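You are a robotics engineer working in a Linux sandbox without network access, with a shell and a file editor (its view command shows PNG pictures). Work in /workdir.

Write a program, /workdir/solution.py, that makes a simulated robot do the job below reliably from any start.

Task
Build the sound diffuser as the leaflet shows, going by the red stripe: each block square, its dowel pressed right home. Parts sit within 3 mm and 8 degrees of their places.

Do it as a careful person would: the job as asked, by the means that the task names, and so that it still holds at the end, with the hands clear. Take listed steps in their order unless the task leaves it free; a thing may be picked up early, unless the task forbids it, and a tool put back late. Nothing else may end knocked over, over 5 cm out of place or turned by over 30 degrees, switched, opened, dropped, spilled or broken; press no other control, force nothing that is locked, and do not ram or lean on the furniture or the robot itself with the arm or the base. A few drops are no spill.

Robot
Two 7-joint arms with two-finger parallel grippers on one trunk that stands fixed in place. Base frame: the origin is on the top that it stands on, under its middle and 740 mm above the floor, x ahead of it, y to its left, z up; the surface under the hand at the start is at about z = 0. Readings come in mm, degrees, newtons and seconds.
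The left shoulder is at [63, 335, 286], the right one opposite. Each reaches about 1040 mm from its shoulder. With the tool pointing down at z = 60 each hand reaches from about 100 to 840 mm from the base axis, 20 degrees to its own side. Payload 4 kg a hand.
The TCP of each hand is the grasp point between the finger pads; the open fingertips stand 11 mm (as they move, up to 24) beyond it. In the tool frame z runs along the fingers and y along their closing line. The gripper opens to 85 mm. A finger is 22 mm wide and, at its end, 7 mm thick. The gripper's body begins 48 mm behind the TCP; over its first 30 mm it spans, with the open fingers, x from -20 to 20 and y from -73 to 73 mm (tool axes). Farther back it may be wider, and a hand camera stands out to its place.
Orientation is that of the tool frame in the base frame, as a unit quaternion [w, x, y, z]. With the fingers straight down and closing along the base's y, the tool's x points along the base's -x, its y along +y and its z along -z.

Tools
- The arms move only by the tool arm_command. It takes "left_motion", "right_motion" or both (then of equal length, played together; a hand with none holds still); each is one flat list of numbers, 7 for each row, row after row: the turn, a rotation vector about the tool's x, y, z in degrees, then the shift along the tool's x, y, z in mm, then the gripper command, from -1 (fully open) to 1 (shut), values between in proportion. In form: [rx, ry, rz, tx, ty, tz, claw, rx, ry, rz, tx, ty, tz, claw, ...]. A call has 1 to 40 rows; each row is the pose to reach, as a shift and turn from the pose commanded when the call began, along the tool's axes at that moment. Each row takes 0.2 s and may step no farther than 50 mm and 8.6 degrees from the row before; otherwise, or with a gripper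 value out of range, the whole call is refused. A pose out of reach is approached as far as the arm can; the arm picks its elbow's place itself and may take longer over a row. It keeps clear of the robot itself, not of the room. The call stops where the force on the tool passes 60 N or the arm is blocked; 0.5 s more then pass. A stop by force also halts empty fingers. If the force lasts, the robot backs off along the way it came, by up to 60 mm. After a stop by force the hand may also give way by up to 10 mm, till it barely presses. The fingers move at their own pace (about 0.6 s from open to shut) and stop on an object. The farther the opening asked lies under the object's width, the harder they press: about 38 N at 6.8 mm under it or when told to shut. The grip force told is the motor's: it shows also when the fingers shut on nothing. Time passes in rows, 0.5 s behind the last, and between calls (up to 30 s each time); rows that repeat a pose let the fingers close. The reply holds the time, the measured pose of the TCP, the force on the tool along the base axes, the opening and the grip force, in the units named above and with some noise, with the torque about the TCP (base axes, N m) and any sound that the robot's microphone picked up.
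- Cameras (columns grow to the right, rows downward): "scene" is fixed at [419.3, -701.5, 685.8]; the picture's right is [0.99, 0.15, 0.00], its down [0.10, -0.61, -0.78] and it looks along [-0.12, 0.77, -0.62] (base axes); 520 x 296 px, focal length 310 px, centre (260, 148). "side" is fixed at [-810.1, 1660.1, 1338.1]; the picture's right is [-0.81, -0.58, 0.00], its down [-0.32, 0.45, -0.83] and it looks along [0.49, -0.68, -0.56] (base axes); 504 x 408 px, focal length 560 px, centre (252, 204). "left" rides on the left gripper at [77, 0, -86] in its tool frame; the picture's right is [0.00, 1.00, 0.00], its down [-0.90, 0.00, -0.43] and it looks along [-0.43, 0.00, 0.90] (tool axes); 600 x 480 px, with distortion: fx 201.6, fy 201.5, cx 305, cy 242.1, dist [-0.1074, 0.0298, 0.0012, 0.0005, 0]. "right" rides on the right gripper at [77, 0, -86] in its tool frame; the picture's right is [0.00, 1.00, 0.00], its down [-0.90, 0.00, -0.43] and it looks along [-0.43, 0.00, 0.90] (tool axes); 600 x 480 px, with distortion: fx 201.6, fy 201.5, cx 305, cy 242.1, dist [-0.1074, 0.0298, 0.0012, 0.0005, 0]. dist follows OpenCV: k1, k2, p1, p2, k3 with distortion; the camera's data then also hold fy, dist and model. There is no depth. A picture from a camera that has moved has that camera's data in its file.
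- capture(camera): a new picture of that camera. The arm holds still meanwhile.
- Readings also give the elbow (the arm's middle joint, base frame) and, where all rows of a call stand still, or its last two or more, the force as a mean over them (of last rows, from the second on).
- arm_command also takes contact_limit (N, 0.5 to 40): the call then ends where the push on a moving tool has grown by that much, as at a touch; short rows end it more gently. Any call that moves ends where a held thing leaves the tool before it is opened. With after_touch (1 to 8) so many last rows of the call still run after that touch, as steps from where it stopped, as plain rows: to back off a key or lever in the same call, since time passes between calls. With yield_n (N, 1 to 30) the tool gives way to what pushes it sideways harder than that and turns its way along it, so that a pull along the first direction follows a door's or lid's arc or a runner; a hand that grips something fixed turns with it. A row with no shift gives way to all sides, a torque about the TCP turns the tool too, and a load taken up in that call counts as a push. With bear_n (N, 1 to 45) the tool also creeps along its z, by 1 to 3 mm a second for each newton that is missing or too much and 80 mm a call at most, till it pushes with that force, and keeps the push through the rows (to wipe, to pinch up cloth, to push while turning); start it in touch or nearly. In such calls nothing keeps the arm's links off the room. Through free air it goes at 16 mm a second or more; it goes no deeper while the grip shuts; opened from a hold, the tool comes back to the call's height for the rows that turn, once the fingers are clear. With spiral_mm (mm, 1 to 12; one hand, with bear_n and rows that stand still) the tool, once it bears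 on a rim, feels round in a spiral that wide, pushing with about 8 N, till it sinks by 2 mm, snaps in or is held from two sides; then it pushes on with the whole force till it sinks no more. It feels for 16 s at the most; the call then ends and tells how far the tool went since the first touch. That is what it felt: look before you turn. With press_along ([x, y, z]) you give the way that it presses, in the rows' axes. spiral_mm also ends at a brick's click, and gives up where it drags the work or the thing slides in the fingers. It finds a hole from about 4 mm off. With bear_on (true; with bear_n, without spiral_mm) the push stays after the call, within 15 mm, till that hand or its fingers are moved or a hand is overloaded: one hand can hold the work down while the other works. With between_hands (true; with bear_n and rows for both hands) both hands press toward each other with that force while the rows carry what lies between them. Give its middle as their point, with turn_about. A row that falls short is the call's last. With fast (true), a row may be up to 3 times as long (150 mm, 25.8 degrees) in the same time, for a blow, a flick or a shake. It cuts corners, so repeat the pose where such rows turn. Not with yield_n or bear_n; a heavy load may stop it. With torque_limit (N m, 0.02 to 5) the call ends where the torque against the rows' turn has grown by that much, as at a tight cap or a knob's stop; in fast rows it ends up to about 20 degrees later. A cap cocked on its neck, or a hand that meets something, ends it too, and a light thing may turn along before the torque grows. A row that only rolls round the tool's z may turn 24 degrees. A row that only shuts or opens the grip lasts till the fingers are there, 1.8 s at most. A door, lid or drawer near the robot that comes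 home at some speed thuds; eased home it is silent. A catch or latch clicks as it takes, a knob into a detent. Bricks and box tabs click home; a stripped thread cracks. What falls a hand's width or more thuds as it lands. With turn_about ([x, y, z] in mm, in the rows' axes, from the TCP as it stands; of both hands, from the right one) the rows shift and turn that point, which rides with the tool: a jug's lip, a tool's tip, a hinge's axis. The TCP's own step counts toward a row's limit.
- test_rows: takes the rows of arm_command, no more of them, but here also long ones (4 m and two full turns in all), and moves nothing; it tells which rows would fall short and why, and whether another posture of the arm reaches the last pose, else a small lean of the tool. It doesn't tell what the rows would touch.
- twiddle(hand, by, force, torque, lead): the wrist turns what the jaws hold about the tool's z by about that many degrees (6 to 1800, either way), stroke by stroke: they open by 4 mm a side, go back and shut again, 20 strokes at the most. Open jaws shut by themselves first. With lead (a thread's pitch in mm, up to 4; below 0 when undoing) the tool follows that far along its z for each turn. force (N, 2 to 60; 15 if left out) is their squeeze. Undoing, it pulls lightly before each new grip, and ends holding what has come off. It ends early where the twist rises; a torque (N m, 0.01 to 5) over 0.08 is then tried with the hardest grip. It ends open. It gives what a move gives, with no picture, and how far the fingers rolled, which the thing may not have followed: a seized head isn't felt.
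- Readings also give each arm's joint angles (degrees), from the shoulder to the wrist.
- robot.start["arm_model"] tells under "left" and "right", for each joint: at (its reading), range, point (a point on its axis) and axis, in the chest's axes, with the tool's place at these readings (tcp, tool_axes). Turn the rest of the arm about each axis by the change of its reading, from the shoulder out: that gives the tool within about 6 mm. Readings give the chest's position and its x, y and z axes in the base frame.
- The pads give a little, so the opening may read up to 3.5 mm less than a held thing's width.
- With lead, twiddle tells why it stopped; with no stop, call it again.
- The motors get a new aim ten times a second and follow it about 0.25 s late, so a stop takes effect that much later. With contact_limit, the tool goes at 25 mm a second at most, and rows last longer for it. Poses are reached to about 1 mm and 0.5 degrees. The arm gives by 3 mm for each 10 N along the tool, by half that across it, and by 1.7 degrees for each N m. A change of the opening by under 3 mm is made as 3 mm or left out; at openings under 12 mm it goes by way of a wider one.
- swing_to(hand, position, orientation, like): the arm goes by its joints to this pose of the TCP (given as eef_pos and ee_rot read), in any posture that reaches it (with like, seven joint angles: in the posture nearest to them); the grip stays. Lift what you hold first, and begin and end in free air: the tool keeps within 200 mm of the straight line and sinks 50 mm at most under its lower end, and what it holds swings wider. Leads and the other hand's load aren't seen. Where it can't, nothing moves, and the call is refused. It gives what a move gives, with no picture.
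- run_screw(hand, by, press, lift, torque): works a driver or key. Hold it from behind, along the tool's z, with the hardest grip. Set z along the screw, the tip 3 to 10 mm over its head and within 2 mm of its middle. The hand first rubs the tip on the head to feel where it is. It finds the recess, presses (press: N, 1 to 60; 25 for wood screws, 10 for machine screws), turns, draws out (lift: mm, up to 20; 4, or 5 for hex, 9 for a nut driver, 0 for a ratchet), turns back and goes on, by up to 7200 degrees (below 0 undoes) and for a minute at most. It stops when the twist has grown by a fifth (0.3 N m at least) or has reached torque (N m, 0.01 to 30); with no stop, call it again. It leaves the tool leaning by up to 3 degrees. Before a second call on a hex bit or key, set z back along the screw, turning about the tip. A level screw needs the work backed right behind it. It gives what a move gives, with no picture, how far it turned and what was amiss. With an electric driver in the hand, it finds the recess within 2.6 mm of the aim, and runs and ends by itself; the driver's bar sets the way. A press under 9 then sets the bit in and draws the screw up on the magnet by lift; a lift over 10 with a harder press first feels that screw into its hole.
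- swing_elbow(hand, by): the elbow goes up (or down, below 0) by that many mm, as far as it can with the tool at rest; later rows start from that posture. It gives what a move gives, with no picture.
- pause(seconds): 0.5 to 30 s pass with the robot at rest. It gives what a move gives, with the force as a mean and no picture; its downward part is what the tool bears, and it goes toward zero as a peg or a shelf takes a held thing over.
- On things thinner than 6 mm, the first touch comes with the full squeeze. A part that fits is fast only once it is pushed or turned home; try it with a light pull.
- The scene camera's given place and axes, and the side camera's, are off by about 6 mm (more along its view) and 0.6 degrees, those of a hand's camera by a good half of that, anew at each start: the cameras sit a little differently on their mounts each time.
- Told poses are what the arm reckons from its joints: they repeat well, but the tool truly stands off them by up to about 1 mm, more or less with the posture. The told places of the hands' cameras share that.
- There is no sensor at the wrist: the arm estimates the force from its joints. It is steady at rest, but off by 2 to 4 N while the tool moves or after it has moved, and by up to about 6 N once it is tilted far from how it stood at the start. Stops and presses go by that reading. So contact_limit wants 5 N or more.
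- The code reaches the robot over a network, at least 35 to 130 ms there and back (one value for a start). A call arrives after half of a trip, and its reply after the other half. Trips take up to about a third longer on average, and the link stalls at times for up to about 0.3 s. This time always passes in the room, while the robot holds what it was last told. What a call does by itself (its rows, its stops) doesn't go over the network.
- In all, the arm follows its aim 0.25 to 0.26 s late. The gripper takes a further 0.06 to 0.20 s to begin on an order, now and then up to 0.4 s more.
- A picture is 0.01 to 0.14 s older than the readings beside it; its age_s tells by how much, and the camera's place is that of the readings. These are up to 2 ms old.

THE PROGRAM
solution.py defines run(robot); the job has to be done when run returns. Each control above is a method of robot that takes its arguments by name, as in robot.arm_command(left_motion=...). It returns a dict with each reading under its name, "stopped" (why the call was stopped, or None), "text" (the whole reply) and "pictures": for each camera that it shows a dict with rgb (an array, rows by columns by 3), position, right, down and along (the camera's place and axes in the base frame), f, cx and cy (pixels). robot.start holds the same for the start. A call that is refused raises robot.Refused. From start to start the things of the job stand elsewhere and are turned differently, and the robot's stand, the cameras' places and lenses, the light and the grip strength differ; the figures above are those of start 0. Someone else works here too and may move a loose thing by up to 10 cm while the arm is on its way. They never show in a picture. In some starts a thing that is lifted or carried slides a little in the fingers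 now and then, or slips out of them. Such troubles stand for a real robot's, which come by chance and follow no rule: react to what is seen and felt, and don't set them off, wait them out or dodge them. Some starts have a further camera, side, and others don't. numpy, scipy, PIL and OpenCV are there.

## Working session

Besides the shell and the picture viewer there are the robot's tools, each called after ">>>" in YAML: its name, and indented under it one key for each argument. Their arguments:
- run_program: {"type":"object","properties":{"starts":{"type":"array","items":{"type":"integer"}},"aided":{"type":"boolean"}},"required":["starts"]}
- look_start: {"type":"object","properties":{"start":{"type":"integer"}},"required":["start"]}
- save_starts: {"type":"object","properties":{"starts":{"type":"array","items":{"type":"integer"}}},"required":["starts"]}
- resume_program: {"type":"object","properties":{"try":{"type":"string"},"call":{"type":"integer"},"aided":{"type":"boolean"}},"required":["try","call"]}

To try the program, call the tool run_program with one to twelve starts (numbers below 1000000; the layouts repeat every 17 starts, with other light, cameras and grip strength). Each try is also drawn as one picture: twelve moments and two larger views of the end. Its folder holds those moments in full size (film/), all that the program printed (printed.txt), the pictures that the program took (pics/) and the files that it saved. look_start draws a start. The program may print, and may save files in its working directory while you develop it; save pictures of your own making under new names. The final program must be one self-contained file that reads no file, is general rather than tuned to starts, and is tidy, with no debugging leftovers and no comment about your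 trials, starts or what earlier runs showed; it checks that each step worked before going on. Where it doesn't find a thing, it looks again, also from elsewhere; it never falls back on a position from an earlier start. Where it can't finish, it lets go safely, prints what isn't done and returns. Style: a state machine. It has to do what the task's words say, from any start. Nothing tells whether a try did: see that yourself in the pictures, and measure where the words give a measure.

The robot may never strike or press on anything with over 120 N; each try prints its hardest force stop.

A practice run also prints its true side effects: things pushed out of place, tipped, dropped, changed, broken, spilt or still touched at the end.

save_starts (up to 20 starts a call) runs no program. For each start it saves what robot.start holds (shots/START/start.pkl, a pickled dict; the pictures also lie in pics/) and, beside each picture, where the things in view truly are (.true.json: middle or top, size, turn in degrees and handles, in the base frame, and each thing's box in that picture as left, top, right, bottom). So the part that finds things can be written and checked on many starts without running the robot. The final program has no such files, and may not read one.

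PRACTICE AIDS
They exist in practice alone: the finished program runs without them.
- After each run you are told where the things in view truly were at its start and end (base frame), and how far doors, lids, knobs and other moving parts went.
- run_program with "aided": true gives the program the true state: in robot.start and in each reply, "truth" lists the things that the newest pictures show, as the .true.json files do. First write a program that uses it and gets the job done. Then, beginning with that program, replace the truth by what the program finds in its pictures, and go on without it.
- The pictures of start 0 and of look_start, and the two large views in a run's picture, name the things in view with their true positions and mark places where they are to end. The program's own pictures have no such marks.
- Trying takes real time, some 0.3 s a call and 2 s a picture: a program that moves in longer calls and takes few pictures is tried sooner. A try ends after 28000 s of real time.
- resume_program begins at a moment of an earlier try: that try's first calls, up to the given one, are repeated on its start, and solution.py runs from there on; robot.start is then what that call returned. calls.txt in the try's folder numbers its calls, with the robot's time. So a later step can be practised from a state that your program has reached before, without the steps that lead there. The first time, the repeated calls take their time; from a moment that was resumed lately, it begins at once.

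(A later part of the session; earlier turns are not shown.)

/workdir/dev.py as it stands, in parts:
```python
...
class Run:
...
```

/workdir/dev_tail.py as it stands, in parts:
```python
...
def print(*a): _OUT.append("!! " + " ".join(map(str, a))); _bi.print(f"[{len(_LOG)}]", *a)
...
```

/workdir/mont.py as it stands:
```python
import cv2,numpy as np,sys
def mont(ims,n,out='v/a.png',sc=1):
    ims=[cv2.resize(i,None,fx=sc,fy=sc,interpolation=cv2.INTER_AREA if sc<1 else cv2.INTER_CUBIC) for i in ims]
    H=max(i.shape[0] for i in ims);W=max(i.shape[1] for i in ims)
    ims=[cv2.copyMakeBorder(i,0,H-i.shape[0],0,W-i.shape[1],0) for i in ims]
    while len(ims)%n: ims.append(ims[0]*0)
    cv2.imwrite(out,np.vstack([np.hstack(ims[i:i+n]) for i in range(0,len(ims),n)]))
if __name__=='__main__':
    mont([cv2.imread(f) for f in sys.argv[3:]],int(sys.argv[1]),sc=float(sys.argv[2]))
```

>>> run_program:
  starts: [0,1,2,3,4,16]
  aided: true

```text
start 0: the program ran to its end; ended at 295 s after 138 calls; force stops 0; side effects: tile block is still touched; picture: runs/008_start0/film.png
truly, at the start (base frame, mm): diffuser backing middle [306.0, 173.0, 10.0], turned -80.0 degrees; long block middle [290.0, 420.0, 59.0], turned -90.0 degrees; tall block middle [375.0, 470.0, 74.0], turned -90.0 degrees; short block middle [124.0, 477.0, 22.0], turned 89.0 degrees; medium block middle [205.0, 370.0, 44.0], turned -90.0 degrees; short block middle [107.0, -109.0, 22.0], turned -110.0 degrees; medium block middle [290.0, -80.0, 44.0], turned -90.0 degrees; long block middle [375.0, 370.0, 59.0], turned -90.0 degrees; short block middle [205.0, -30.0, 29.0], turned -90.0 degrees; tall block middle [484.0, -239.0, 20.0], turned 45.0 degrees; long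 block middle [490.0, -62.0, 20.0], turned -7.0 degrees; block rack middle [290.0, 420.0, 10.0], turned -90.0 degrees; diffuser leaflet middle [560.0, 223.0, 133.0], turned -89.0 degrees; red mini jack plug middle [419.0, 650.0, 13.0], turned -90.0 degrees; red mini jack plug middle [419.0, 680.0, 13.0], turned -90.0 degrees; yellow mini jack plug middle [419.0, 708.0, 13.0], turned -90.0 degrees
truly, at the end (base frame, mm): diffuser backing middle [301.0, 170.0, 10.0], turned -81.0 degrees; long block middle [290.0, 420.0, 59.0], turned -90.0 degrees; tall block middle [375.0, 470.0, 74.0], turned -90.0 degrees; short block middle [250.0, 226.0, 29.0], turned 9.0 degrees; medium block middle [205.0, 370.0, 44.0], turned -90.0 degrees; short block middle [352.0, 114.0, 29.0], turned -81.0 degrees; medium block middle [303.0, 150.0, 47.0], turned -81.0 degrees; long block middle [375.0, 370.0, 59.0], turned -90.0 degrees; short block middle [298.0, 190.0, 29.0], turned -81.0 degrees; tall block middle [484.0, -239.0, 20.0], turned 45.0 degrees; long block middle [490.0, -62.0, 20.0], turned -7.0 degrees; block stand middle [290.0, -80.0, 10.0], turned -90.0 degrees; diffuser leaflet middle [560.0, 223.0, 133.0], turned -89.0 degrees; block rack middle [290.0, 420.0, 10.0], turned -90.0 degrees
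[138] Traceback (most recent call last):
  File "solution.py", line 2141, in run
    try: Builder(robot).build()
         ~~~~~~~~~~~~~~~~~~~~^^
  File "solution.py", line 1761, in build
    state = getattr(self, state.name.lower())()
  File "solution.py", line 2125, in g
    s = f(self)
  File "solution.py", line 1909, in insert
    self.release(WIDTH)
    ~~~~~~~~~~~~^^^^^^^
  File "solution.py", line 2011, in release
    self.arm.ease_off()
    ~~~~~~~~~~~~~~~~~^^
  File "solution.py", line 1400, in ease_off
    self.glide(shift(z=GIVE * excess) @ self.pose, 25)
    ~~~~~~~~~~^^^^^^^^^^^^^^^^^^^^^^^^^^^^^^^^^^^^^^^^
  File "solution.py", line 2107, in _g
    r = _glide(self, *a, **k); goal = a[-1]
TypeError: Arm.glide() missing 1 required keyword-only argument: 'speed'

sim time 295.1 calls 138

start 1: the program ran to its end; ended at 526 s after 246 calls; force stops 0; side effects: tile block is still touched; picture: runs/008_start1/film.png
truly, at the start (base frame, mm): diffuser backing middle [312.0, -171.0, 10.0], turned 14.0 degrees; long block middle [289.0, 123.0, 59.0], turned -95.0 degrees; tall block middle [379.0, 165.0, 74.0], turned -95.0 degrees; short block middle [57.0, 112.0, 22.0], turned -104.0 degrees; medium block middle [200.0, 81.0, 44.0], turned -95.0 degrees; short block middle [124.0, -487.0, 22.0], turned -13.0 degrees; medium block middle [290.0, -380.0, 44.0], turned -90.0 degrees; long block middle [455.0, 71.0, 40.0], turned 88.0 degrees; short block middle [205.0, -330.0, 29.0], turned -90.0 degrees; tall block middle [497.0, -417.0, 20.0], turned -89.0 degrees; long block middle [375.0, -330.0, 59.0], turned -90.0 degrees; diffuser leaflet middle [566.0, -73.0, 133.0], turned -93.0 degrees; block rack middle [289.0,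 123.0, 10.0], turned -95.0 degrees; block stand middle [290.0, -380.0, 10.0], turned -90.0 degrees
truly, at the end (base frame, mm): diffuser backing middle [312.0, -172.0, 10.0], turned 14.0 degrees; long block middle [343.0, -207.0, 59.0], turned -166.0 degrees; tall block middle [379.0, 165.0, 74.0], turned -95.0 degrees; short block middle [363.0, -116.0, 29.0], turned -165.0 degrees; medium block middle [332.0, -167.0, 44.0], turned -166.0 degrees; short block middle [292.0, -177.0, 29.0], turned 104.0 degrees; medium block middle [251.0, -187.0, 44.0], turned -75.0 degrees; long block middle [280.0, -135.0, 62.0], turned 16.0 degrees; short block middle [261.0, -228.0, 29.0], turned -76.0 degrees; tall block middle [497.0, -417.0, 20.0], turned -89.0 degrees; long block middle [373.0, -156.0, 59.0], turned -76.0 degrees; block rack middle [289.0, 123.0, 10.0], turned -95.0 degrees; block stand middle [290.0, -380.0, 10.0], turned -90.0 degrees; diffuser leaflet middle [566.0, -73.0, 133.0], turned -93.0 degrees; pink synthesizer lead middle [296.0, 481.0, 10.0]; yellow synthesizer lead middle [297.0, 423.0, 10.0]
[246] Traceback (most recent call last):
  File "solution.py", line 2141, in run
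    try: Builder(robot).build()
         ~~~~~~~~~~~~~~~~~~~~^^
  File "solution.py", line 1761, in build
    state = getattr(self, state.name.lower())()
  File "solution.py", line 2125, in g
    s = f(self)
  File "solution.py", line 1909, in insert
    self.release(WIDTH)
    ~~~~~~~~~~~~^^^^^^^
  File "solution.py", line 2011, in release
    self.arm.ease_off()
    ~~~~~~~~~~~~~~~~~^^
  File "solution.py", line 1400, in ease_off
    self.glide(shift(z=GIVE * excess) @ self.pose, 25)
    ~~~~~~~~~~^^^^^^^^^^^^^^^^^^^^^^^^^^^^^^^^^^^^^^^^
  File "solution.py", line 2107, in _g
    r = _glide(self, *a, **k); goal = a[-1]
TypeError: Arm.glide() missing 1 required keyword-only argument: 'speed'

sim time 525.9 calls 246

start 2: the program ran to its end; ended at 484 s after 228 calls; force stops 0; side effects: tile block is still touched; picture: runs/008_start2/film.png
truly, at the start (base frame, mm): diffuser backing middle [292.0, -121.0, 10.0], turned -110.0 degrees; long block middle [290.0, 120.0, 59.0], turned -90.0 degrees; tall block middle [374.0, 309.0, 26.0], turned -88.0 degrees; short block middle [107.0, 192.0, 22.0], turned -141.0 degrees; medium block middle [205.0, 70.0, 44.0], turned -90.0 degrees; short block middle [110.0, -468.0, 22.0], turned 30.0 degrees; medium block middle [290.0, -380.0, 44.0], turned -90.0 degrees; long block middle [492.0, 109.0, 20.0], turned 103.0 degrees; short block middle [208.0, -248.0, 20.0], turned 177.0 degrees; tall block middle [375.0, -430.0, 74.0], turned -90.0 degrees; long block middle [461.0, -304.0, 40.0], turned 178.0 degrees; diffuser leaflet middle [576.0, -162.0, 133.0], turned -89.0 degrees; block stand middle [290.0, -380.0, 10.0], turned -90.0 degrees; block rack middle [290.0, 120.0, 10.0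], turned -90.0 degrees
truly, at the end (base frame, mm): diffuser backing middle [291.0, -121.0, 10.0], turned -109.0 degrees; long block middle [271.0, -181.0, 59.0], turned -109.0 degrees; tall block middle [374.0, 309.0, 26.0], turned -88.0 degrees; short block middle [272.0, -47.0, 29.0], turned 161.0 degrees; medium block middle [312.0, -61.0, 44.0], turned -109.0 degrees; short block middle [298.0, -101.0, 29.0], turned 71.0 degrees; medium block middle [284.0, -141.0, 44.0], turned -109.0 degrees; long block middle [338.0, -115.0, 62.0], turned -19.0 degrees; short block middle [310.0, -194.0, 29.0], turned 71.0 degrees; tall block middle [375.0, -430.0, 74.0], turned -90.0 degrees; long block middle [461.0, -304.0, 40.0], turned 178.0 degrees; diffuser leaflet middle [576.0, -162.0, 133.0], turned -89.0 degrees; block rack middle [290.0, 120.0, 10.0], turned -90.0 degrees; block stand middle [290.0, -380.0, 10.0], turned -90.0 degrees
[228] Traceback (most recent call last):
  File "solution.py", line 2141, in run
    try: Builder(robot).build()
         ~~~~~~~~~~~~~~~~~~~~^^
  File "solution.py", line 1761, in build
    state = getattr(self, state.name.lower())()
  File "solution.py", line 2125, in g
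    s = f(self)
  File "solution.py", line 1909, in insert
    self.release(WIDTH)
    ~~~~~~~~~~~~^^^^^^^
  File "solution.py", line 2011, in release
    self.arm.ease_off()
    ~~~~~~~~~~~~~~~~~^^
  File "solution.py", line 1400, in ease_off
    self.glide(shift(z=GIVE * excess) @ self.pose, 25)
    ~~~~~~~~~~^^^^^^^^^^^^^^^^^^^^^^^^^^^^^^^^^^^^^^^^
  File "solution.py", line 2107, in _g
    r = _glide(self, *a, **k); goal = a[-1]
TypeError: Arm.glide() missing 1 required keyword-only argument: 'speed'

sim time 483.9 calls 228

start 3: the program ran to its end; ended at 974 s after 439 calls; force stops 0; side effects: tile block is still touched; picture: runs/008_start3/film.png
truly, at the start (base frame, mm): diffuser backing middle [314.0, -132.0, 10.0], turned -111.0 degrees; long block middle [290.0, 120.0, 59.0], turned -90.0 degrees; tall block middle [492.0, 246.0, 20.0], turned 119.0 degrees; short block middle [139.0, 190.0, 20.0], turned -112.0 degrees; medium block middle [205.0, 70.0, 44.0], turned -90.0 degrees; short block middle [90.0, -453.0, 22.0], turned -17.0 degrees; medium block middle [299.0, -384.0, 44.0], turned -83.0 degrees; long block middle [375.0, 70.0, 59.0], turned -90.0 degrees; short block middle [209.0, -344.0, 29.0], turned -83.0 degrees; tall block middle [389.0, -424.0, 74.0], turned -83.0 degrees; long block middle [378.0, -324.0, 59.0], turned -83.0 degrees; diffuser leaflet middle [557.0, -134.0, 133.0], turned -89.0 degrees; block stand middle [299.0, -384.0, 10.0], turned -83.0 degrees; block rack middle [290.0, 120.0, 10.0], turned -90.0 degrees
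truly, at the end (base frame, mm): diffuser backing middle [314.0, -132.0, 10.0], turned -111.0 degrees; long block middle [290.0, 120.0, 59.0], turned -90.0 degrees; tall block middle [492.0, 246.0, 20.0], turned 119.0 degrees; short block middle [297.0, -59.0, 30.0], turned -20.0 degrees; medium block middle [70.0, -168.0, 20.0], turned 180.0 degrees; short block middle [115.0, -497.0, 22.0], turned 16.0 degrees; medium block middle [299.0, -384.0, 44.0], turned -83.0 degrees; long block middle [141.0, -257.0, 20.0], turned 180.0 degrees; short block middle [330.0, -206.0, 29.0], turned -111.0 degrees; tall block middle [389.0, -424.0, 74.0], turned -83.0 degrees; long block middle [378.0, -324.0, 59.0], turned -83.0 degrees; block stand middle [299.0, -384.0, 10.0], turned -83.0 degrees; pink synthesizer lead middle [296.0, 481.0, 10.0]; yellow synthesizer lead middle [297.0, 423.0, 10.0]; small lead board middle [320.0, 423.0, 4.0], turned -90.0 degrees; pink mini jack plug middle [419.0, 496.0, 13.0], turned -90.0 degrees
[80] grip: the short block was not caught
[177] lay_down: something is in the way where the block was to lie
[230] carry: the left arm fell short: stopped (left hand): the held thing left the tool; the commanded pose is now the measured one
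[404] grip: the short block was not caught
[439] ost recent call last):
  File "solution.py", line 2141, in run
    try: Builder(robot).build()
         ~~~~~~~~~~~~~~~~~~~~^^
  File "solution.py", line 1761, in build
    state = getattr(self, state.name.lower())()
  File "solution.py", line 2125, in g
    s = f(self)
  File "solution.py", line 1843, in tug
    return self.leave_lying(job.grips.width)
           ~~~~~~~~~~~~~~~~^^^^^^^^^^^^^^^^^
  File "solution.py", line 2020, in leave_lying
    self.release(width)
    ~~~~~~~~~~~~^^^^^^^
  File "solution.py", line 2011, in release
    self.arm.ease_off()
    ~~~~~~~~~~~~~~~~~^^
  File "solution.py", line 1400, in ease_off
    self.glide(shift(z=GIVE * excess) @ self.pose, 25)
    ~~~~~~~~~~^^^^^^^^^^^^^^^^^^^^^^^^^^^^^^^^^^^^^^^^
  File "solution.py", line 2107, in _g
    r = _glide(self, *a, **k); goal = a[-1]
TypeError: Arm.glide() missing 1 required keyword-only argument: 'speed'

sim time 973.7 calls 439

start 4: the program ran to its end; ended at 316 s after 142 calls; force stops 0; side effects: tile block is still touched; picture: runs/008_start4/film.png
truly, at the start (base frame, mm): diffuser backing middle [302.0, -81.0, 10.0], turned -57.0 degrees; long block middle [290.0, 170.0, 59.0], turned -90.0 degrees; tall block middle [291.0, 335.0, 25.0], turned 92.0 degrees; short block middle [94.0, 221.0, 22.0], turned -164.0 degrees; medium block middle [205.0, 120.0, 44.0], turned -90.0 degrees; short block middle [158.0, -385.0, 21.0], turned 42.0 degrees; medium block middle [289.0, -331.0, 44.0], turned -86.0 degrees; long block middle [477.0, 198.0, 20.0], turned -45.0 degrees; short block middle [201.0, -287.0, 29.0], turned -86.0 degrees; tall block middle [492.0, -387.0, 20.0], turned 92.0 degrees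; long block middle [370.0, -275.0, 59.0], turned -86.0 degrees; diffuser leaflet middle [574.0, -66.0, 133.0], turned -90.0 degrees; block stand middle [289.0, -331.0, 10.0], turned -86.0 degrees; block rack middle [290.0, 170.0, 10.0], turned -90.0 degrees
truly, at the end (base frame, mm): diffuser backing middle [300.0, -83.0, 10.0], turned -57.0 degrees; long block middle [290.0, 170.0, 59.0], turned -90.0 degrees; tall block middle [291.0, 335.0, 25.0], turned 92.0 degrees; short block middle [289.0, -65.0, 29.0], turned -57.0 degrees; medium block middle [312.0, -99.0, 47.0], turned -147.0 degrees; short block middle [370.0, -113.0, 29.0], turned 34.0 degrees; medium block middle [289.0, -331.0, 44.0], turned -86.0 degrees; long block middle [477.0, 198.0, 20.0], turned -45.0 degrees; short block middle [231.0, -53.0, 29.0], turned -57.0 degrees; tall block middle [492.0, -387.0, 20.0], turned 92.0 degrees; long block middle [370.0, -275.0, 59.0], turned -86.0 degrees; block stand middle [289.0, -331.0, 10.0], turned -86.0 degrees; diffuser leaflet middle [574.0, -66.0, 133.0], turned -90.0 degrees; block rack middle [290.0, 170.0, 10.0], turned -90.0 degrees; pink synthesizer lead middle [296.0, 531.0, 10.0]; yellow synthesizer lead middle [297.0, 473.0, 10.0]
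[142] Traceback (most recent call last):
  File "solution.py", line 2141, in run
    try: Builder(robot).build()
         ~~~~~~~~~~~~~~~~~~~~^^
  File "solution.py", line 1761, in build
    state = getattr(self, state.name.lower())()
  File "solution.py", line 2125, in g
    s = f(self)
  File "solution.py", line 1909, in insert
    self.release(WIDTH)
    ~~~~~~~~~~~~^^^^^^^
  File "solution.py", line 2011, in release
    self.arm.ease_off()
    ~~~~~~~~~~~~~~~~~^^
  File "solution.py", line 1400, in ease_off
    self.glide(shift(z=GIVE * excess) @ self.pose, 25)
    ~~~~~~~~~~^^^^^^^^^^^^^^^^^^^^^^^^^^^^^^^^^^^^^^^^
  File "solution.py", line 2107, in _g
    r = _glide(self, *a, **k); goal = a[-1]
TypeError: Arm.glide() missing 1 required keyword-only argument: 'speed'

sim time 315.8 calls 142

start 16: the program ran to its end; ended at 391 s after 181 calls; force stops 0; side effects: tile block is still touched; picture: runs/008_start16/film.png
truly, at the start (base frame, mm): diffuser backing middle [253.0, -91.0, 10.0], turned -15.0 degrees; long block middle [290.0, 120.0, 59.0], turned -90.0 degrees; tall block middle [396.0, 305.0, 29.0], turned -100.0 degrees; short block middle [111.0, 206.0, 22.0], turned -134.0 degrees; medium block middle [205.0, 70.0, 44.0], turned -90.0 degrees; short block middle [126.0, -505.0, 22.0], turned -163.0 degrees; medium block middle [290.0, -380.0, 44.0], turned -90.0 degrees; long block middle [375.0, 70.0, 59.0], turned -90.0 degrees; short block middle [199.0, -263.0, 20.0], turned 169.0 degrees; tall block middle [406.0, -558.0, 20.0], turned -177.0 degrees; long block middle [421.0, -213.0, 20.0], turned -17.0 degrees; diffuser leaflet middle [570.0, -99.0, 133.0], turned -93.0 degrees; block stand middle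 [290.0, -380.0, 10.0], turned -90.0 degrees; block rack middle [290.0, 120.0, 10.0], turned -90.0 degrees
truly, at the end (base frame, mm): diffuser backing middle [250.0, -95.0, 10.0], turned -16.0 degrees; long block middle [311.0, -112.0, 62.0], turned -104.0 degrees; tall block middle [396.0, 305.0, 29.0], turned -100.0 degrees; short block middle [322.0, -72.0, 29.0], turned 165.0 degrees; medium block middle [269.0, -101.0, 44.0], turned -106.0 degrees; short block middle [177.0, -118.0, 29.0], turned -106.0 degrees; medium block middle [189.0, -78.0, 44.0], turned -106.0 degrees; long block middle [375.0, 70.0, 59.0], turned -90.0 degrees; short block middle [229.0, -89.0, 29.0], turned -16.0 degrees; tall block middle [406.0, -558.0, 20.0], turned -177.0 degrees; long block middle [421.0, -213.0, 20.0], turned -17.0 degrees; diffuser leaflet middle [570.0, -99.0, 133.0], turned -93.0 degrees; block rack middle [290.0, 120.0, 10.0], turned -90.0 degrees; block stand middle [290.0, -380.0, 10.0], turned -90.0 degrees; pink synthesizer lead middle [296.0, 481.0, 10.0]; yellow synthesizer lead middle [297.0, 423.0, 10.0]
[181] Traceback (most recent call last):
  File "solution.py", line 2141, in run
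    try: Builder(robot).build()
         ~~~~~~~~~~~~~~~~~~~~^^
  File "solution.py", line 1761, in build
    state = getattr(self, state.name.lower())()
  File "solution.py", line 2125, in g
    s = f(self)
  File "solution.py", line 1909, in insert
    self.release(WIDTH)
    ~~~~~~~~~~~~^^^^^^^
  File "solution.py", line 2011, in release
    self.arm.ease_off()
    ~~~~~~~~~~~~~~~~~^^
  File "solution.py", line 1400, in ease_off
    self.glide(shift(z=GIVE * excess) @ self.pose, 25)
    ~~~~~~~~~~^^^^^^^^^^^^^^^^^^^^^^^^^^^^^^^^^^^^^^^^
  File "solution.py", line 2107, in _g
    r = _glide(self, *a, **k); goal = a[-1]
TypeError: Arm.glide() missing 1 required keyword-only argument: 'speed'

sim time 391.4 calls 181
```

```bash
cd /workdir && for s in 0 1 2 4 16; do echo "--- $s"; grep -E "JOB|: 6\}|bear_n|35.0\}|seated|proud|!!" runs/008_start$s/trace.txt | sed -E 's/stopped in row [0-9]+ \([a-z]+ hand\): //; s/the force on the tool changed by as much as was asked.*/touch/; s/; the commanded.*//; s/arm_c . \{.*\} //' | cut -c1-130; done
```

```text
--- 0
JOB short [203.7 -28.8  33.7] axis[ 0. -0.  1.] right cost 3.1 phi 0 cam 0.0 lean 1 open 62.0 -> (1, 1)
   #64 [300.0, 193.9, 62.2] F[0.0, 1.1, 0.0] o40.0   touch
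   #65 [301.9, 194.0, 49.1] F[-0.3, -0.4, 2.0] o40.0  snap it sank and bears again, or is held from two sides
      seated 0.86 [-0.4  0.8 -1.8  0.1 -0.  -0.3]
JOB short [ 106.  -107.5   28. ] axis[ 0. -0.  1.] left cost 3.4 phi 0 cam 0.0 lean 2 open 62.0 -> (3, 2)
   #90 [356.7, 118.5, 58.8] F[3.0, -0.3, 1.2] o40.0   touch
   #91 [355.7, 118.6, 49.3] F[-1.2, 0.1, 1.6] o40.0  snap it sank and bears again, or is held from two sides
      seated 0.86 [-0.3  0.9 -1.9 -0.  -0.   0.5]
JOB short [125.5 478.2  29.8] axis[ 0. -0.  1.] left cost 6.1 phi 30 cam -0.5 lean 27 open 62.0 -> (0, 0)
   #114 [260.3, 230.7, 71.1] F[0.3, -1.4, 2.6] o40.0   touch
   #115 [258.1, 229.6, 57.6] F[-0.1, 0.0, 1.9] o40.0  snap it sank and bears again, or is held from two sides
      seated 0.94 [-0.4 -1.5 -1.4 -0.1 -0.1  0.3]
JOB medium [289.  -79.6  49.5] axis[-0.  0.  1.] left cost 1.7 phi 0 cam 0.0 lean 0 open 62.0 -> (2, 1)
   #137 [306.8, 153.4, 85.8] F[0.5, -1.0, -2.7] o40.0   touch
   #138 [301.9, 151.8, 80.1] F[5.5, -7.3, 9.0] o40.0   
!! Traceback (most recent call last):
--- 1
JOB short [ 54.4 109.7  25.1] axis[0.  0.2 1. ] right cost 2.5 phi 0 cam 0.0 lean 11 open 62.0 -> (3, 2)
   #69 [364.6, -114.5, 60.3] F[-1.1, -0.4, 0.9] o39.9   touch
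   #70 [363.9, -114.8, 48.3] F[-0.8, 0.9, 0.9] o39.9  snap it sank and bears again, or is held from two sides
      seated 0.94 [-0.6  0.  -1.3 -0.  -0.   0.8]
JOB short [ 204.  -330.5   34.8] axis[ 0. -0.  1.] left cost 4.2 phi 15 cam 0.3 lean 15 open 62.0 -> (0, 0)
   #93 [261.0, -228.1, 61.6] F[-1.0, 0.2, 2.2] o40.3   touch
   #94 [261.0, -227.7, 53.8] F[0.2, 1.8, 0.6] o39.9   it sank and bears again, or is held from two sides
   #102 [260.2, -226.6, 73.6] F[-0.1, -0.7, 2.8] o0.0  snap touch
      proud -0.89
      seated 0.92 [-0.1  0.4 -1.2  0.1 -0.   0.2]
JOB short [ 126.  -491.1   27.4] axis[0.1 0.  1. ] left cost 5.1 phi 30 cam 0.5 lean 32 open 50.0 -> (1, 1)
JOB short [ 122.4 -491.3   24.7] axis[-0.  0.  1.] right cost 5.9 phi 30 cam -0.5 lean 29 open 62.0 -> (1, 1)
   #131 [297.3, -175.7, 60.0] F[0.5, 0.1, 0.3] o39.9   touch
   #132 [297.4, -175.0, 47.9] F[1.1, 0.6, 1.0] o39.9  snap it sank and bears again, or is held from two sides
      seated 0.94 [-1.1 -0.1 -0.9  0.  -0.1  0.4]
JOB medium [200.1  80.9  49.5] axis[ 0. -0.  1.] right cost 2.1 phi 0 cam 0.0 lean 1 open 62.0 -> (2, 1)
   #154 [334.3, -165.6, 89.2] F[1.0, 0.6, -0.3] o39.9   touch
   #155 [333.0, -165.4, 77.9] F[-0.4, -1.1, 0.2] o39.9  snap it sank and bears again, or is held from two sides
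      seated 0.91 [-0.4  0.4 -1.5  0.2 -0.1  0.3]
JOB medium [ 289.2 -381.3   48.3] axis[-0. -0.  1.] right cost 3.0 phi 15 cam -0.3 lean 15 open 62.0 -> (0, 1)
   #177 [254.3, -186.9, 89.0] F[-0.1, -0.8, -0.6] o39.9   touch
   #178 [253.4, -186.6, 77.3] F[1.4, -0.2, 0.9] o39.9  snap it sank and bears again, or is held from two sides
      seated 0.91 [-0.3 -0.2 -0.8 -0.1  0.1  0.3]
JOB long [ 375.2 -331.2   62.7] axis[-0. -0.  1.] right cost 1.6 phi 0 cam 0.0 lean 0 open 62.0 -> (3, 1)
   #200 [374.3, -157.2, 118.2] F[1.4, -0.1, 0.0] o39.9   touch
   #201 [374.3, -156.1, 106.0] F[-0.1, -1.2, 0.6] o39.9  snap it sank and bears again, or is held from two sides
      seated 0.96 [-0.6  0.2 -2.   0.   0.5 -0.1]
JOB long [289.2 122.6  64.3] axis[-0. -0.  1.] right cost 1.8 phi 0 cam 0.0 lean 0 open 62.0 -> (2, 0)
   #223 [344.4, -207.8, 117.6] F[0.1, 1.2, 0.4] o39.9   touch
   #224 [344.1, -207.2, 106.3] F[0.3, 0.4, -0.7] o39.9  snap it sank and bears again, or is held from two sides
      seated 0.94 [-0.4  1.  -1.9  0.3 -0.2  0.6]
JOB long [459.   70.7  43.6] axis[ 0.7 -0.   0.7] right cost 5.5 phi 45 cam -0.7 lean 3 open 62.0 -> (1, 2)
   #245 [277.5, -119.1, 113.7] F[3.3, -0.8, -1.1] o39.9   touch
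   #246 [275.0, -117.6, 110.1] F[3.2, -0.8, 6.8] o39.9   
!! Traceback (most recent call last):
--- 2
JOB short [105.2 191.8  28.9] axis[ 0. -0.  1.] right cost 2.2 phi 0 cam 0.0 lean 0 open 62.0 -> (0, 0)
   #65 [271.8, -48.3, 62.8] F[0.3, -1.5, 1.0] o40.0   touch
   #66 [271.9, -48.5, 50.7] F[-0.3, -1.3, 1.5] o40.0  snap it sank and bears again, or is held from two sides
      seated 0.94 [-0.1  0.8 -1.4  0.   0.   0.2]
JOB short [ 109.8 -469.7   29.6] axis[0. 0. 1.] right cost 5.1 phi 30 cam -0.5 lean 30 open 62.0 -> (1, 1)
   #89 [304.1, -104.7, 64.4] F[0.2, 1.2, 0.6] o40.0   touch
   #90 [304.6, -104.5, 53.0] F[-0.2, 0.8, 2.9] o40.0  snap it sank and bears again, or is held from two sides
      seated 0.91 [-0.2 -0.9 -0.5 -0.1  0.1  0.2]
JOB short [ 207.3 -241.8   21.7] axis[ 0.  1. -0.] right cost 8.9 phi 45 cam -0.7 lean 46 open 62.0 -> (3, 2)
JOB short [ 415.  -218.1   18.5] axis[-0.  1. -0.] right cost 8.4 phi 45 cam -0.7 lean 47 open 50.0 -> (3, 2)
   #131 [315.9, -180.2, 60.2] F[0.3, -0.8, 1.9] o40.0   touch
   #132 [316.6, -178.8, 51.9] F[0.5, -2.7, 2.8] o40.0  snap it sank and bears again, or is held from two sides
      seated 0.80 [ 0.6  0.3 -0.3 -0.  -0.3  0.1]
JOB medium [203.   69.7  49.2] axis[ 0. -0.  1.] right cost 2.0 phi 0 cam 0.0 lean 0 open 62.0 -> (0, 1)
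   #154 [312.5, -64.2, 88.2] F[0.3, -0.6, 1.0] o40.0   touch
   #155 [312.8, -63.9, 79.5] F[-0.3, -0.4, 1.3] o40.0  snap it sank and bears again, or is held from two sides
      seated 0.93 [ 0.7 -0.2 -1.  -0.1 -0.1  0. ]
JOB medium [ 289.5 -379.8   50.7] axis[-0.  0.  1.] left cost 3.4 phi 15 cam 0.3 lean 15 open 62.0 -> (2, 1)
   #178 [285.9, -139.5, 92.0] F[0.8, 0.7, 0.2] o40.0   touch
   #179 [286.5, -139.0, 80.6] F[-0.2, 1.0, 0.4] o40.0  snap it sank and bears again, or is held from two sides
      seated 0.95 [-0.3  0.2 -0.8  0.1 -0.1  0.3]
JOB long [288.8 119.9  64.8] axis[ 0. -0.  1.] left cost 1.6 phi 0 cam 0.0 lean 1 open 62.0 -> (3, 1)
   #201 [271.4, -179.3, 117.7] F[2.4, -0.5, 0.0] o40.0   touch
   #202 [272.3, -179.7, 106.4] F[1.4, 0.9, 0.1] o40.0  snap it sank and bears again, or is held from two sides
      seated 0.92 [-0.4  0.7 -1.  -0.3  0.2 -0.4]
JOB long [496.8 110.5  19. ] axis[ 1.   0.2 -0. ] left cost 7.5 phi 60 cam 0.9 lean 31 open 62.0 -> (1, 2)
   #227 [343.7, -101.8, 111.6] F[0.4, -0.5, -2.1] o40.0   touch
   #228 [343.7, -101.5, 106.4] F[0.0, 1.4, 6.1] o40.0   
!! Traceback (most recent call last):
--- 4
JOB short [ 200.6 -286.9   34.2] axis[ 0. -0.  1.] left cost 4.0 phi 0 cam 0.0 lean 1 open 62.0 -> (0, 0)
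   #64 [232.5, -51.4, 59.9] F[-0.3, 0.2, 0.3] o40.0   touch
   #65 [232.2, -50.8, 48.2] F[1.1, 0.4, 0.9] o40.0  snap it sank and bears again, or is held from two sides
      seated 0.94 [-0.7  0.1 -1.2 -0.   0.1  0.5]
JOB short [ 94.8 222.4  29.5] axis[ 0. -0.  1.] left cost 5.1 phi 45 cam -0.7 lean 46 open 62.0 -> (3, 2)
   #94 [297.4, -60.3, 69.2] F[2.3, -2.3, 1.0] o40.0   touch
   #95 [293.9, -61.1, 56.0] F[2.8, -0.2, 0.4] o40.0  snap it sank and bears again, or is held from two sides
      seated 0.86 [-0.3 -1.3 -0.4 -0.3 -0.1 -0.3]
JOB short [ 154.  -384.7   26.4] axis[-0.5 -0.   0.9] right cost 9.3 phi 45 cam -0.7 lean 36 open 62.0 -> (3, 2)
   #118 [378.5, -120.6, 62.5] F[2.9, -2.5, 0.6] o40.0   touch
   #119 [378.9, -120.6, 48.9] F[1.8, -2.4, 0.7] o40.0  snap it sank and bears again, or is held from two sides
      seated 0.94 [-1.5  0.2 -0.8 -0.  -0.  -0. ]
JOB medium [205.8 121.4  49.5] axis[ 0. -0.  1.] right cost 1.8 phi 0 cam 0.0 lean 0 open 62.0 -> (2, 1)
   #141 [314.8, -100.3, 86.4] F[0.5, -0.1, -3.5] o40.0   touch
   #142 [312.4, -98.1, 80.9] F[-2.4, -10.4, 9.5] o40.0   
!! Traceback (most recent call last):
--- 16
JOB short [110.  205.8  28.8] axis[ 0. -0.  1.] right cost 2.2 phi 0 cam 0.0 lean 1 open 62.0 -> (3, 2)
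   #63 [323.7, -65.9, 57.6] F[-0.3, -0.4, -1.4] o40.0   touch
   #64 [320.8, -68.5, 50.5] F[-0.1, -2.5, 1.6] o40.0  snap it sank and bears again, or is held from two sides
      seated 0.94 [ 0.4  0.  -0.9 -0.  -0.2  1. ]
JOB short [ 126.  -505.2   26.2] axis[ 0. -0.  1.] right cost 4.7 phi 30 cam -0.5 lean 30 open 62.0 -> (0, 0)
   #87 [182.7, -117.8, 62.3] F[-0.4, -1.0, 1.5] o40.0   touch
   #88 [184.1, -118.0, 50.4] F[-1.3, -1.8, 3.3] o40.0  snap it sank and bears again, or is held from two sides
      seated 0.89 [-0.6  0.1 -1.   0.   0.1 -0.1]
JOB short [ 201.5 -258.3   18.2] axis[ 0.4  0.9 -0. ] right cost 8.6 phi 45 cam -0.7 lean 45 open 62.0 -> (1, 1)
   #111 [248.4, -93.6, 62.4] F[-2.1, -1.6, 1.7] o40.0   touch
   #112 [246.1, -91.7, 47.9] F[-0.3, -2.4, 1.9] o40.0  snap it sank and bears again, or is held from two sides
      seated 0.94 [-1.4 -0.1 -0.8  0.   0.1 -0.2]
JOB medium [204.   70.1  49.8] axis[ 0. -0.  1.] right cost 1.6 phi 0 cam 0.0 lean 0 open 62.0 -> (2, 1)
   #134 [271.2, -98.8, 86.3] F[0.2, -0.5, 0.2] o40.0   touch
   #135 [271.2, -98.9, 78.0] F[-1.4, -2.5, 1.8] o40.0  snap it sank and bears again, or is held from two sides
      seated 0.95 [-0.8  0.2 -1.8 -0.1  0.1  0. ]
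JOB medium [ 289.7 -380.4   49.1] axis[-0.  0.  1.] right cost 3.0 phi 15 cam -0.3 lean 15 open 62.0 -> (0, 1)
   #157 [193.4, -78.2, 92.2] F[0.4, -0.9, 1.9] o40.0   touch
   #158 [193.9, -77.4, 80.2] F[-0.6, -1.6, 1.3] o40.0  snap it sank and bears again, or is held from two sides
      seated 0.90 [-0.3  0.  -0.7 -0.1  0.1 -0.1]
JOB long [289.4 120.   64.6] axis[-0. -0.  1.] right cost 1.6 phi 0 cam 0.0 lean 0 open 62.0 -> (3, 1)
   #180 [310.9, -111.6, 114.8] F[-0.8, -1.7, -3.1] o40.0   touch
   #181 [311.6, -111.1, 109.5] F[-2.1, -0.7, 10.6] o40.0   
!! Traceback (most recent call last):
```

```bash
cd /workdir && python3 - <<'E'
from dev import *
for r,ns in (('008_start0',(65,138)),('008_start1',(94,246)),('008_start16',(64,181))):
    R=Run(r)
    for n in ns:
        c,k,x=R.log[n-1];print(r,n,round(x['time']-R.log[n-2][2]['time'],1),[ (a,b) for a,b in x.items() if not a.startswith(('left','right','chest')) and a not in('text','truth','time')]); 
print(x['text'][-900:])
E
sed -n '/JOB medium/,$p' runs/008_start0/trace.txt | cut -c1-150 | head -30
```

```text
008_start0 65 3.5 [('stopped', 'stopped in row 4 (right hand): it sank and bears again, or is held from two sides; the commanded pose is now the measured one'), ('the right tool went since the first touch', [1.8, 0.3, -13.0]), ('heard', 'snap'), ('stopped in row 4 (right hand)', 'it sank and bears again, or is held from two sides; the commanded pose is now the measured one')]
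008_start0 138 17.2 [('stopped', None), ('the left tool went since the first touch', [-4.8, -1.0, -3.9])]
008_start1 94 3.4 [('stopped', 'stopped in row 4 (left hand): it sank and bears again, or is held from two sides; the commanded pose is now the measured one'), ('the left tool went since the first touch', [-0.1, 0.5, -7.6]), ('head pan, tilt', [-20.7, 64.9]), ('stopped in row 4 (left hand)', 'it sank and bears again, or is held from two sides; the commanded pose is now the measured one')]
008_start1 246 17.2 [('stopped', None), ('the right tool went since the first touch', [-2.7, 1.4, -3.4]), ('head pan, tilt', [-20.7, 64.9])]
008_start16 64 17.2 [('stopped', 'stopped in row 4 (right hand): it sank and bears again, or is held from two sides; the commanded pose is now the measured one'), ('the right tool went since the first touch', [-2.7, -2.9, -5.5]), ('heard', 'snap'), ('stopped in row 4 (right hand)', 'it sank and bears again, or is held from two sides; the commanded pose is now the measured one')]
008_start16 181 17.2 [('stopped', None), ('the right tool went since the first touch', [0.6, 0.2, -3.8])]

left_eef_pos: [280.1, 519.8, 330.0]
left_ee_rot: [0.002, -0.572, 0.82, -0.001]
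left_wrist_force: [-0.4, 0.3, -1.3]
left_mean force: [-0.5, 0.31, -1.3]
left_ft_torque: [-0.07, -0.06, -0.04]
left_opening: 85.3
left_finger_force: 0.1
left_joint angles: [-27.4, -2.8, 13.0, 105.0, 0.5, 77.5, 150.6]
left_elbow: [40.0, 325.9, 706.1]
right_eef_pos: [311.6, -111.1, 109.5]
right_ee_rot: [0.004, 0.992, -0.126, -0.001]
right_wrist_force: [-2.1, -0.7, 10.6]
right_mean force: [-0.44, -1.36, 8.0]
right_ft_torque: [-0.06, 0.29, -0.09]
right_opening: 40.0
right_finger_force: 30.0
right_joint angles: [40.6, 21.8, -0.4, 123.2, 0.5, 35.5, -55.9]
right_elbow: [182.1, -232.8, 676.9]
right joints allow a turn about the tool's z of: [190.0, -310.0]
the right tool went since the first touch: [0.6, 0.2, -3.8]
chest position: [0.0, 0.1, 285.8]
chest axes: [[1.0, 0.0, 0.0001], [0.0, 1.0, 0.0], [-0.0001, 0.0, 1.0]]
JOB medium [289.  -79.6  49.5] axis[-0.  0.  1.] left cost 1.7 phi 0 cam 0.0 lean 0 open 62.0 -> (2, 1)
== approach t=246 #119
   #120 swing l  [288.3, -79.9, 148.6] F[0.0, -1.0, -0.1] o52.0 1.3  
   #121 arm_c l  [288.4, -79.7, 148.4] F[-0.1, -0.8, 0.3] o62.0   
   #123 pic left
      close medium 0.77 0.76 [-0.6 -0.1  0.3 -0.3  0.3  0.4]
== grip t=257 #123
   #124 arm_c l {'contact_limit': 8.0} [289.0, -78.4, 78.6] F[0.7, -1.0, 0.3] o62.0    err[ 0.   0.7 -0.1] 0.43
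   #125 arm_c l  [289.2, -78.6, 78.9] F[0.2, -0.9, -0.2] o40.0   
   #126 arm_c l {'contact_limit': 15} [289.6, -79.6, 114.7] F[1.4, 0.2, -0.4] o40.0    err[ 0.4 -1.  -0.2] 0.16
   #128 pic left
      grip [431. 425. 425. 311.] [ 1.2 -0.1 -1.6 -0.   0.7 -0.2]
== carry t=266 #128
   #129 swing l  [319.9, 39.9, 196.3] F[0.7, -0.8, 0.5] o40.0 0.4  
   #130 swing l  [306.9, 153.4, 145.6] F[0.4, -0.3, 0.3] o40.0 0.6  
== align t=269 #130
   #132 pic left
      grip [433. 427. 427. 289.] [ 0.1 -0.1 -0.1  0.  -0.1 -0.2]
      backing 0.89 [(6, 8), (44, 46)] [304.  174.8  20. ] -81.08
   #133 arm_c l {'contact_limit': 8.0} [306.2, 151.5, 123.0] F[0.9, -0.9, 0.5] o40.0    err[-0.2 -0.2  0.2] 0.33
   #135 pic left
      grip [445. 436. 439. 324.] [ 0.  -0.  -0.2 -0.   0.1 -0.2]
      backing 0.94 [(6, 6), (46, 46)] [304.  174.7  19.9] -81.13
== insert t=274 #135
   #136 arm_c l {'contact_limit': 8.0} [307.7, 153.0, 98.9] F[1.1, -1.1, 0.7] o40.0    err[0.5 0.4 0.1] 0.18
   #137 arm_c l {'contact_limit': 6} [306.8, 153.4, 85.8] F[0.5, -1.0, -2.7] o40.0   stopped in row 8 (left hand): the force on the tool changed by as
   #138 arm_c l {'bear_n': 24.0} [301.9, 151.8, 80.1] F[5.5, -7.3, 9.0] o40.0   
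!! Traceback (most recent call last):
  File "solution.py", line 2141, in run
    try: Builder(robot).build()
```

```bash
cd /workdir && sed -n '/== choose/,$p' runs/008_start3/trace.txt | grep -E "JOB|!!|== (grip|lay|tug|survey)|close|grip |stopped|confirm" | sed -E 's/stopped in row [0-9]+ \([a-z]+ hand\): //; s/the force on the tool changed by as much as was asked.* err/touch err/; s/; the commanded.*//' | cut -c1-160
```

```text
JOB short [ 209.9 -345.5   33.4] axis[-0. -0.  1.] left cost 4.5 phi 15 cam 0.3 lean 15 open 62.0 -> (3, 2)
      close short 0.87 0.88 [ 0.  -0.6  1.2 -0.6 -0.6  1.2]
== grip t=120 #52
      grip [456. 390. 450. 450.] [ 1.4  0.4 -2.1  0.   2.4 -0.1]
      grip [469. 463. 463. 463.] [-0.   0.2  0.1  0.   0.   0. ]
      grip [448. 449. 449. 456.] [-0.2  0.   0.4  0.  -0.6 -0.2]
   #66 arm_c l {'contact_limit': 6} [331.4, -206.4, 62.8] F[-0.6, 0.5, 0.3] o40.1   touch err[ 0.5  0.3 11.6] 0.16
   #67 arm_c l {'bear_n': 24.0} [330.4, -204.3, 49.0] F[-0.9, 3.0, -1.0] o40.1  snap it sank and bears again, or is held from two sides
JOB short [  91.8 -456.1   24.6] axis[0. 0. 1.] right cost 7.1 phi 45 cam -0.7 lean 44 open 62.0 -> (0, 0)
      close short 0.82 0.82 [-2.8  0.1  2.5  0.7 -1.1  2.7]
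== grip t=171 #77
!! grip: the short block was not caught
== survey t=182 #81
JOB short [ -10.2 -501.6    8.5] axis[-0.  0. -1.] right cost 24.8 phi 150 cam 0.5 lean 31 open 30.0 -> [  33.3 -489.9    8.5]
      close short 0.71 0.73 [-0.5  1.3 -2.3 -0.3 -2.2 -0.9]
== grip t=264 #112
== tug t=270 #114
   #115 arm_c r {'contact_limit': 8.0} [-5.5, -505.5, 57.1] F[1.7, -0.9, 5.1] o7.9   touch err[-38.   -9.4   3.3] 2.16
      close short 0.55 0.84 [ 1.7 10.4 -1.  -0.9 -1.1  2.5]
JOB short [   4.9 -495.6   11.7] axis[-0. -0. -1.] right cost 23.2 phi 150 cam 0.5 lean 30 open 30.0 -> [  49.9 -495.6   11.7]
      close short 0.93 0.94 [-0.5 -0.8 -0.9 -0.   1.  -0.3]
== grip t=290 #123
== tug t=295 #125
   #126 arm_c r {'contact_limit': 8.0} [43.7, -501.1, 57.2] F[-1.0, 0.8, 2.0] o7.9   touch err[-5.  -0.8  0.1] 0.34
      close short 0.95 0.95 [ 1.6  0.9  0.8 -0.1  0.8 -1. ]
JOB short [132.8 192.3  18. ] axis[-0.9  0.4  0.1] right cost 6.4 phi 90 cam -1.0 lean 3 open 62.0 -> [252. 268.  20.]
      close short 0.68 0.64 [ 2.  -2.4  0.1 -0.4 -0.2 -1. ]
== grip t=319 #136
      grip [375. 338. 355. 349.] [ 1.   0.   1.6 -0.3  1.  -0.3]
== lay_down t=333 #143
      grip [284. 342. 386. 326.] [ 5.7  0.   1.1 -0.2  3.8 -0.3]
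   #147 arm_c r {'contact_limit': 8.0} [255.9, 271.4, 35.6] F[0.8, 0.9, 2.9] o40.1   touch err[ 0.   1.  18.8] 0.31
      close short 0.91 0.91 [ 0.9 -0.1 -0.9 -0.6  0.  -0.3]
JOB short [252.8 269.5  17.9] axis[-0.9 -0.5 -0. ] right cost 6.6 phi 45 cam -0.7 lean 45 open 62.0 -> (0, 0)
      close short 0.63 0.69 [-1.7 -0.9 -1.4  1.6  0.9  0.1]
== grip t=356 #157
      grip [310. 283. 325. 325.] [ 2.4  0.  -2.5 -0.2  7.   0. ]
      grip [309. 313. 313. 313.] [-3.5 -0.5  0.4 -0.1  1.4  0.1]
      confirm the backing [ 315.1 -132.8   19.4] 0.80
      confirm the leaflet [ 458.4 -134.7    0. ] 0.82
      grip [299. 294. 304. 254.] [ 1.1  0.4 -1.9  0.1  6.6  0. ]
      confirm the leaflet [ 458.4 -134.7    0. ] 0.65
== lay_down t=392 #173
      grip [296. 286. 301. 290.] [  3.8  -0.8   3.6  -0.2 -12.2   0.1]
   #177 arm_c r {'contact_limit': 8.0} [265.2, 261.9, 46.8] F[-3.1, 2.9, 4.3] o40.1   touch err[-0.   0.5 28.9] 0.32
!! lay_down: something is in the way where the block was to lie
== survey t=400 #178
      grip [269. 276. 275. 280.] [ 4.4  0.5 -5.5  0.2 11.7  0.1]
      confirm the backing [ 315.1 -132.9   19.3] 0.79
      confirm the leaflet [ 458.3 -134.5    0. ] 0.69
== lay_down t=476 #210
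      grip [314. 309. 308. 300.] [ 0.5 -0.4  0.3 -0.1 -0.3  0.1]
   #214 arm_c r {'contact_limit': 8.0} [301.7, 260.8, 52.8] F[-1.6, 1.2, 2.4] o40.1   touch err[ 0.1 -0.4 26.5] 0.37
      close short 0.55 0.90 [ 7.8  1.   6.1  0.5  5.7 -0.3]
JOB short [294.  265.5  18.7] axis[ 0.9 -0.5 -0.1] left cost 11.6 phi 60 cam 0.9 lean 36 open 62.0 -> (0, 0)
      close short 0.81 0.81 [-0.5 -1.2  1.4 -0.5 -4.6 -0. ]
== grip t=504 #224
      grip [431. 359. 425. 359.] [ 0.3  0.3 -0.5 -0.1  0.7 -0.1]
   #230 swing l  [354.3, 225.9, 129.3] F[0.1, 0.3, -1.7] o0.0 42.3  stopped (left hand): the held thing left the tool
!! carry: the left arm fell short: stopped (left hand): the held thing left the tool
== survey t=515 #230
JOB short [400.6 309.2  19.9] axis[ 0.6 -0.8 -0.1] left cost 12.4 phi 60 cam 0.9 lean 36 open 62.0 -> (0, 0)
      close short 0.91 0.89 [-0.   0.1  2.5 -5.1 -2.1 -0.6]
== grip t=584 #260
      grip [270. 377. 431. 313.] [-9.4  0.8 -1.9 -0.2  5.8 -0.3]
      grip [472. 466. 466. 383.] [-0.5 -0.1 -1.  -0.1  1.1 -0.2]
      grip [472. 393. 466. 415.] [ 0.2 -0.1  0.4  0.  -0.2  0. ]
   #274 arm_c l {'contact_limit': 6} [289.8, -78.6, 67.0] F[0.2, 0.9, -0.2] o40.1   touch err[-0.2  0.1 11.8] 0.40
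   #275 arm_c l {'bear_n': 24.0} [289.2, -79.4, 55.3] F[-0.6, 1.6, -0.2] o40.1   it sank and bears again, or is held from two sides
      close short 0.91 0.89 [ 0.3 -0.7  0.7 -0.5  2.1  0.4]
   #284 arm_c l {'contact_limit': 35.0} [299.3, -60.0, 78.0] F[0.5, 1.1, 0.3] o0.0   touch err[ 1.3 -0.5 33.6] 0.51
      close short 0.95 0.95 [ 1.6  0.4  1.8 -0.1 -1.  -0. ]
   #291 arm_c l {'contact_limit': 35.0} [297.8, -61.2, 77.9] F[-0.9, 0.3, 2.0] o0.0   touch err[ 0.7 -1.5 31.2] 0.11
      close short 0.95 0.95 [ 0.   0.   0.2 -0.5 -0.  -0.2]
   #298 arm_c l {'contact_limit': 35.0} [298.8, -62.0, 77.3] F[-0.8, 0.1, -1.0] o0.0   touch err[ 0.9 -1.9 31.3] 0.43
      close short 0.95 0.95 [ 0.2  0.2 -0.9 -0.1  0.5  0.2]
   #305 arm_c l {'contact_limit': 35.0} [297.7, -61.8, 77.0] F[0.8, 2.0, -1.3] o0.0   touch err[ 0.4 -0.9 31.1] 0.11
      close short 0.95 0.95 [ 0.2  0.  -0.2 -0.  -0.1 -0.1]
   #312 arm_c l {'contact_limit': 35.0} [298.0, -61.8, 76.4] F[1.0, 1.1, -0.2] o0.0   touch err[ 0.3 -1.  30.4] 0.11
      close short 0.95 0.95 [-0.4  0.  -0.1 -0.2  0.1 -0.1]
   #319 arm_c l {'contact_limit': 35.0} [298.6, -61.4, 76.2] F[0.5, 1.3, 0.9] o0.0   touch err[ 0.5 -0.5 30. ] 0.26
      close short 0.91 0.93 [ 0.3 -0.  -1.   0.1 -0.1  0.3]
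   #326 arm_c l {'contact_limit': 35.0} [298.2, -61.5, 75.6] F[-0.4, 0.6, 0.5] o0.0   touch err[ 0.1 -0.6 30.7] 0.16
JOB medium [204.3  68.1  47.9] axis[0. 0. 1.] left cost 8.9 phi 30 cam -0.5 lean 29 open 62.0 -> [  32. -132.   20.]
      close medium 0.86 0.86 [ 0.6  2.5  1.2  2.1 -1.5  1.2]
== grip t=725 #333
      grip [389. 332. 390. 338.] [ 0.9  0.5  0.3 -0.3  0.9  0. ]
== lay_down t=744 #340
      grip [410. 401. 405. 348.] [ 0.2  0.1 -0.4  0.   0.3 -0. ]
   #344 arm_c l {'contact_limit': 8.0} [85.1, -168.5, 29.7] F[-0.1, 0.4, 0.6] o40.1   touch err[ 0.5  0.1 17.9] 0.09
      close medium 0.86 0.91 [-0.   0.9 -0.4  0.9  6.9  3.4]
JOB long [374.2  70.8  66.1] axis[-0. -0.  1.] left cost 9.7 phi 45 cam -0.7 lean 45 open 62.0 -> [ 148. -256.   20.]
      close long 0.81 0.82 [ 1.8 -0.7 -1.2 -0.1 -0.1 -0.6]
== grip t=768 #353
      grip [225. 244. 244. 245.] [  2.8   0.4 -14.3   0.1   0.7  -0.1]
== lay_down t=785 #360
      grip [368. 362. 374. 409.] [-0.1 -0.1  4.3 -0.2  0.1 -0. ]
   #364 arm_c l {'contact_limit': 8.0} [166.6, -257.1, 34.7] F[0.1, 1.8, -0.4] o40.1   touch err[ 0.5 -0.7 18.3] 0.35
      close long 0.94 0.55 [ 0.1 -0.   0.4 -0.1  1.  -0.4]
JOB long [ 148.9 -256.8   18.3] axis[ 1.  0. -0.] left cost 5.3 phi 60 cam -0.9 lean 31 open 62.0 -> [ 148. -256.   20.]
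      close long 0.93 0.93 [-0.6 -0.2  0.2  0.  -1.2  0.1]
== grip t=802 #372
      grip [295. 240. 238. 276.] [ 0.7  0.5 -0.4 -0.2  0.1 -0. ]
== lay_down t=813 #378
      grip [317. 231. 288. 283.] [-0.   0.   0.  -0.1 -0.2  0. ]
   #382 arm_c l {'contact_limit': 8.0} [154.6, -257.7, 32.9] F[-0.3, 1.4, -0.2] o40.1   touch err[ 0.2 -1.1 18.2] 0.25
      close long 0.94 0.94 [-0.   0.  -0.3  0.   3.5 -0.5]
JOB short [  43.5 -500.6   10.9] axis[-0. -0. -1.] right cost 25.3 phi 150 cam 0.5 lean 29 open 30.0 -> [  88.5 -500.6   10.9]
      close short 0.78 0.81 [ 1.  -0.4 -2.7  1.3 -0.7  0.5]
== grip t=850 #392
== tug t=856 #394
   #395 arm_c r {'contact_limit': 8.0} [72.3, -505.1, 58.2] F[-1.5, -0.3, 4.8] o7.7   touch err[-16.8  -0.4   1.9] 0.59
      close short 0.73 0.92 [ 2.6 -5.3  1.  -1.4  1.5  0.3]
JOB short [  72.1 -495.4   12.1] axis[ 0. -0. -1.] right cost 23.2 phi 150 cam 0.5 lean 28 open 30.0 -> [ 117.1 -495.4   12.1]
      close short 0.87 0.96 [ 0.3 -0.8  1.1  3.4  0.3 -0.4]
== grip t=876 #403
   #404 arm_c r {'contact_limit': 8.0} [72.5, -502.5, 56.3] F[-0.5, 0.0, 2.4] o30.0   touch err[ 0.1 -1.6  1.1] 0.51
!! grip: the short block was not caught
== survey t=883 #405
JOB short [  71.8 -500.5   12.4] axis[-0. -0. -1.] right cost 24.7 phi 150 cam 0.5 lean 30 open 30.0 -> [ 116.8 -500.5   12.4]
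      close short 0.90 0.89 [ 1.  -0.7 -2.7  0.6  0.3  0.3]
== grip t=966 #436
== tug t=971 #438
!! ost recent call last):
```

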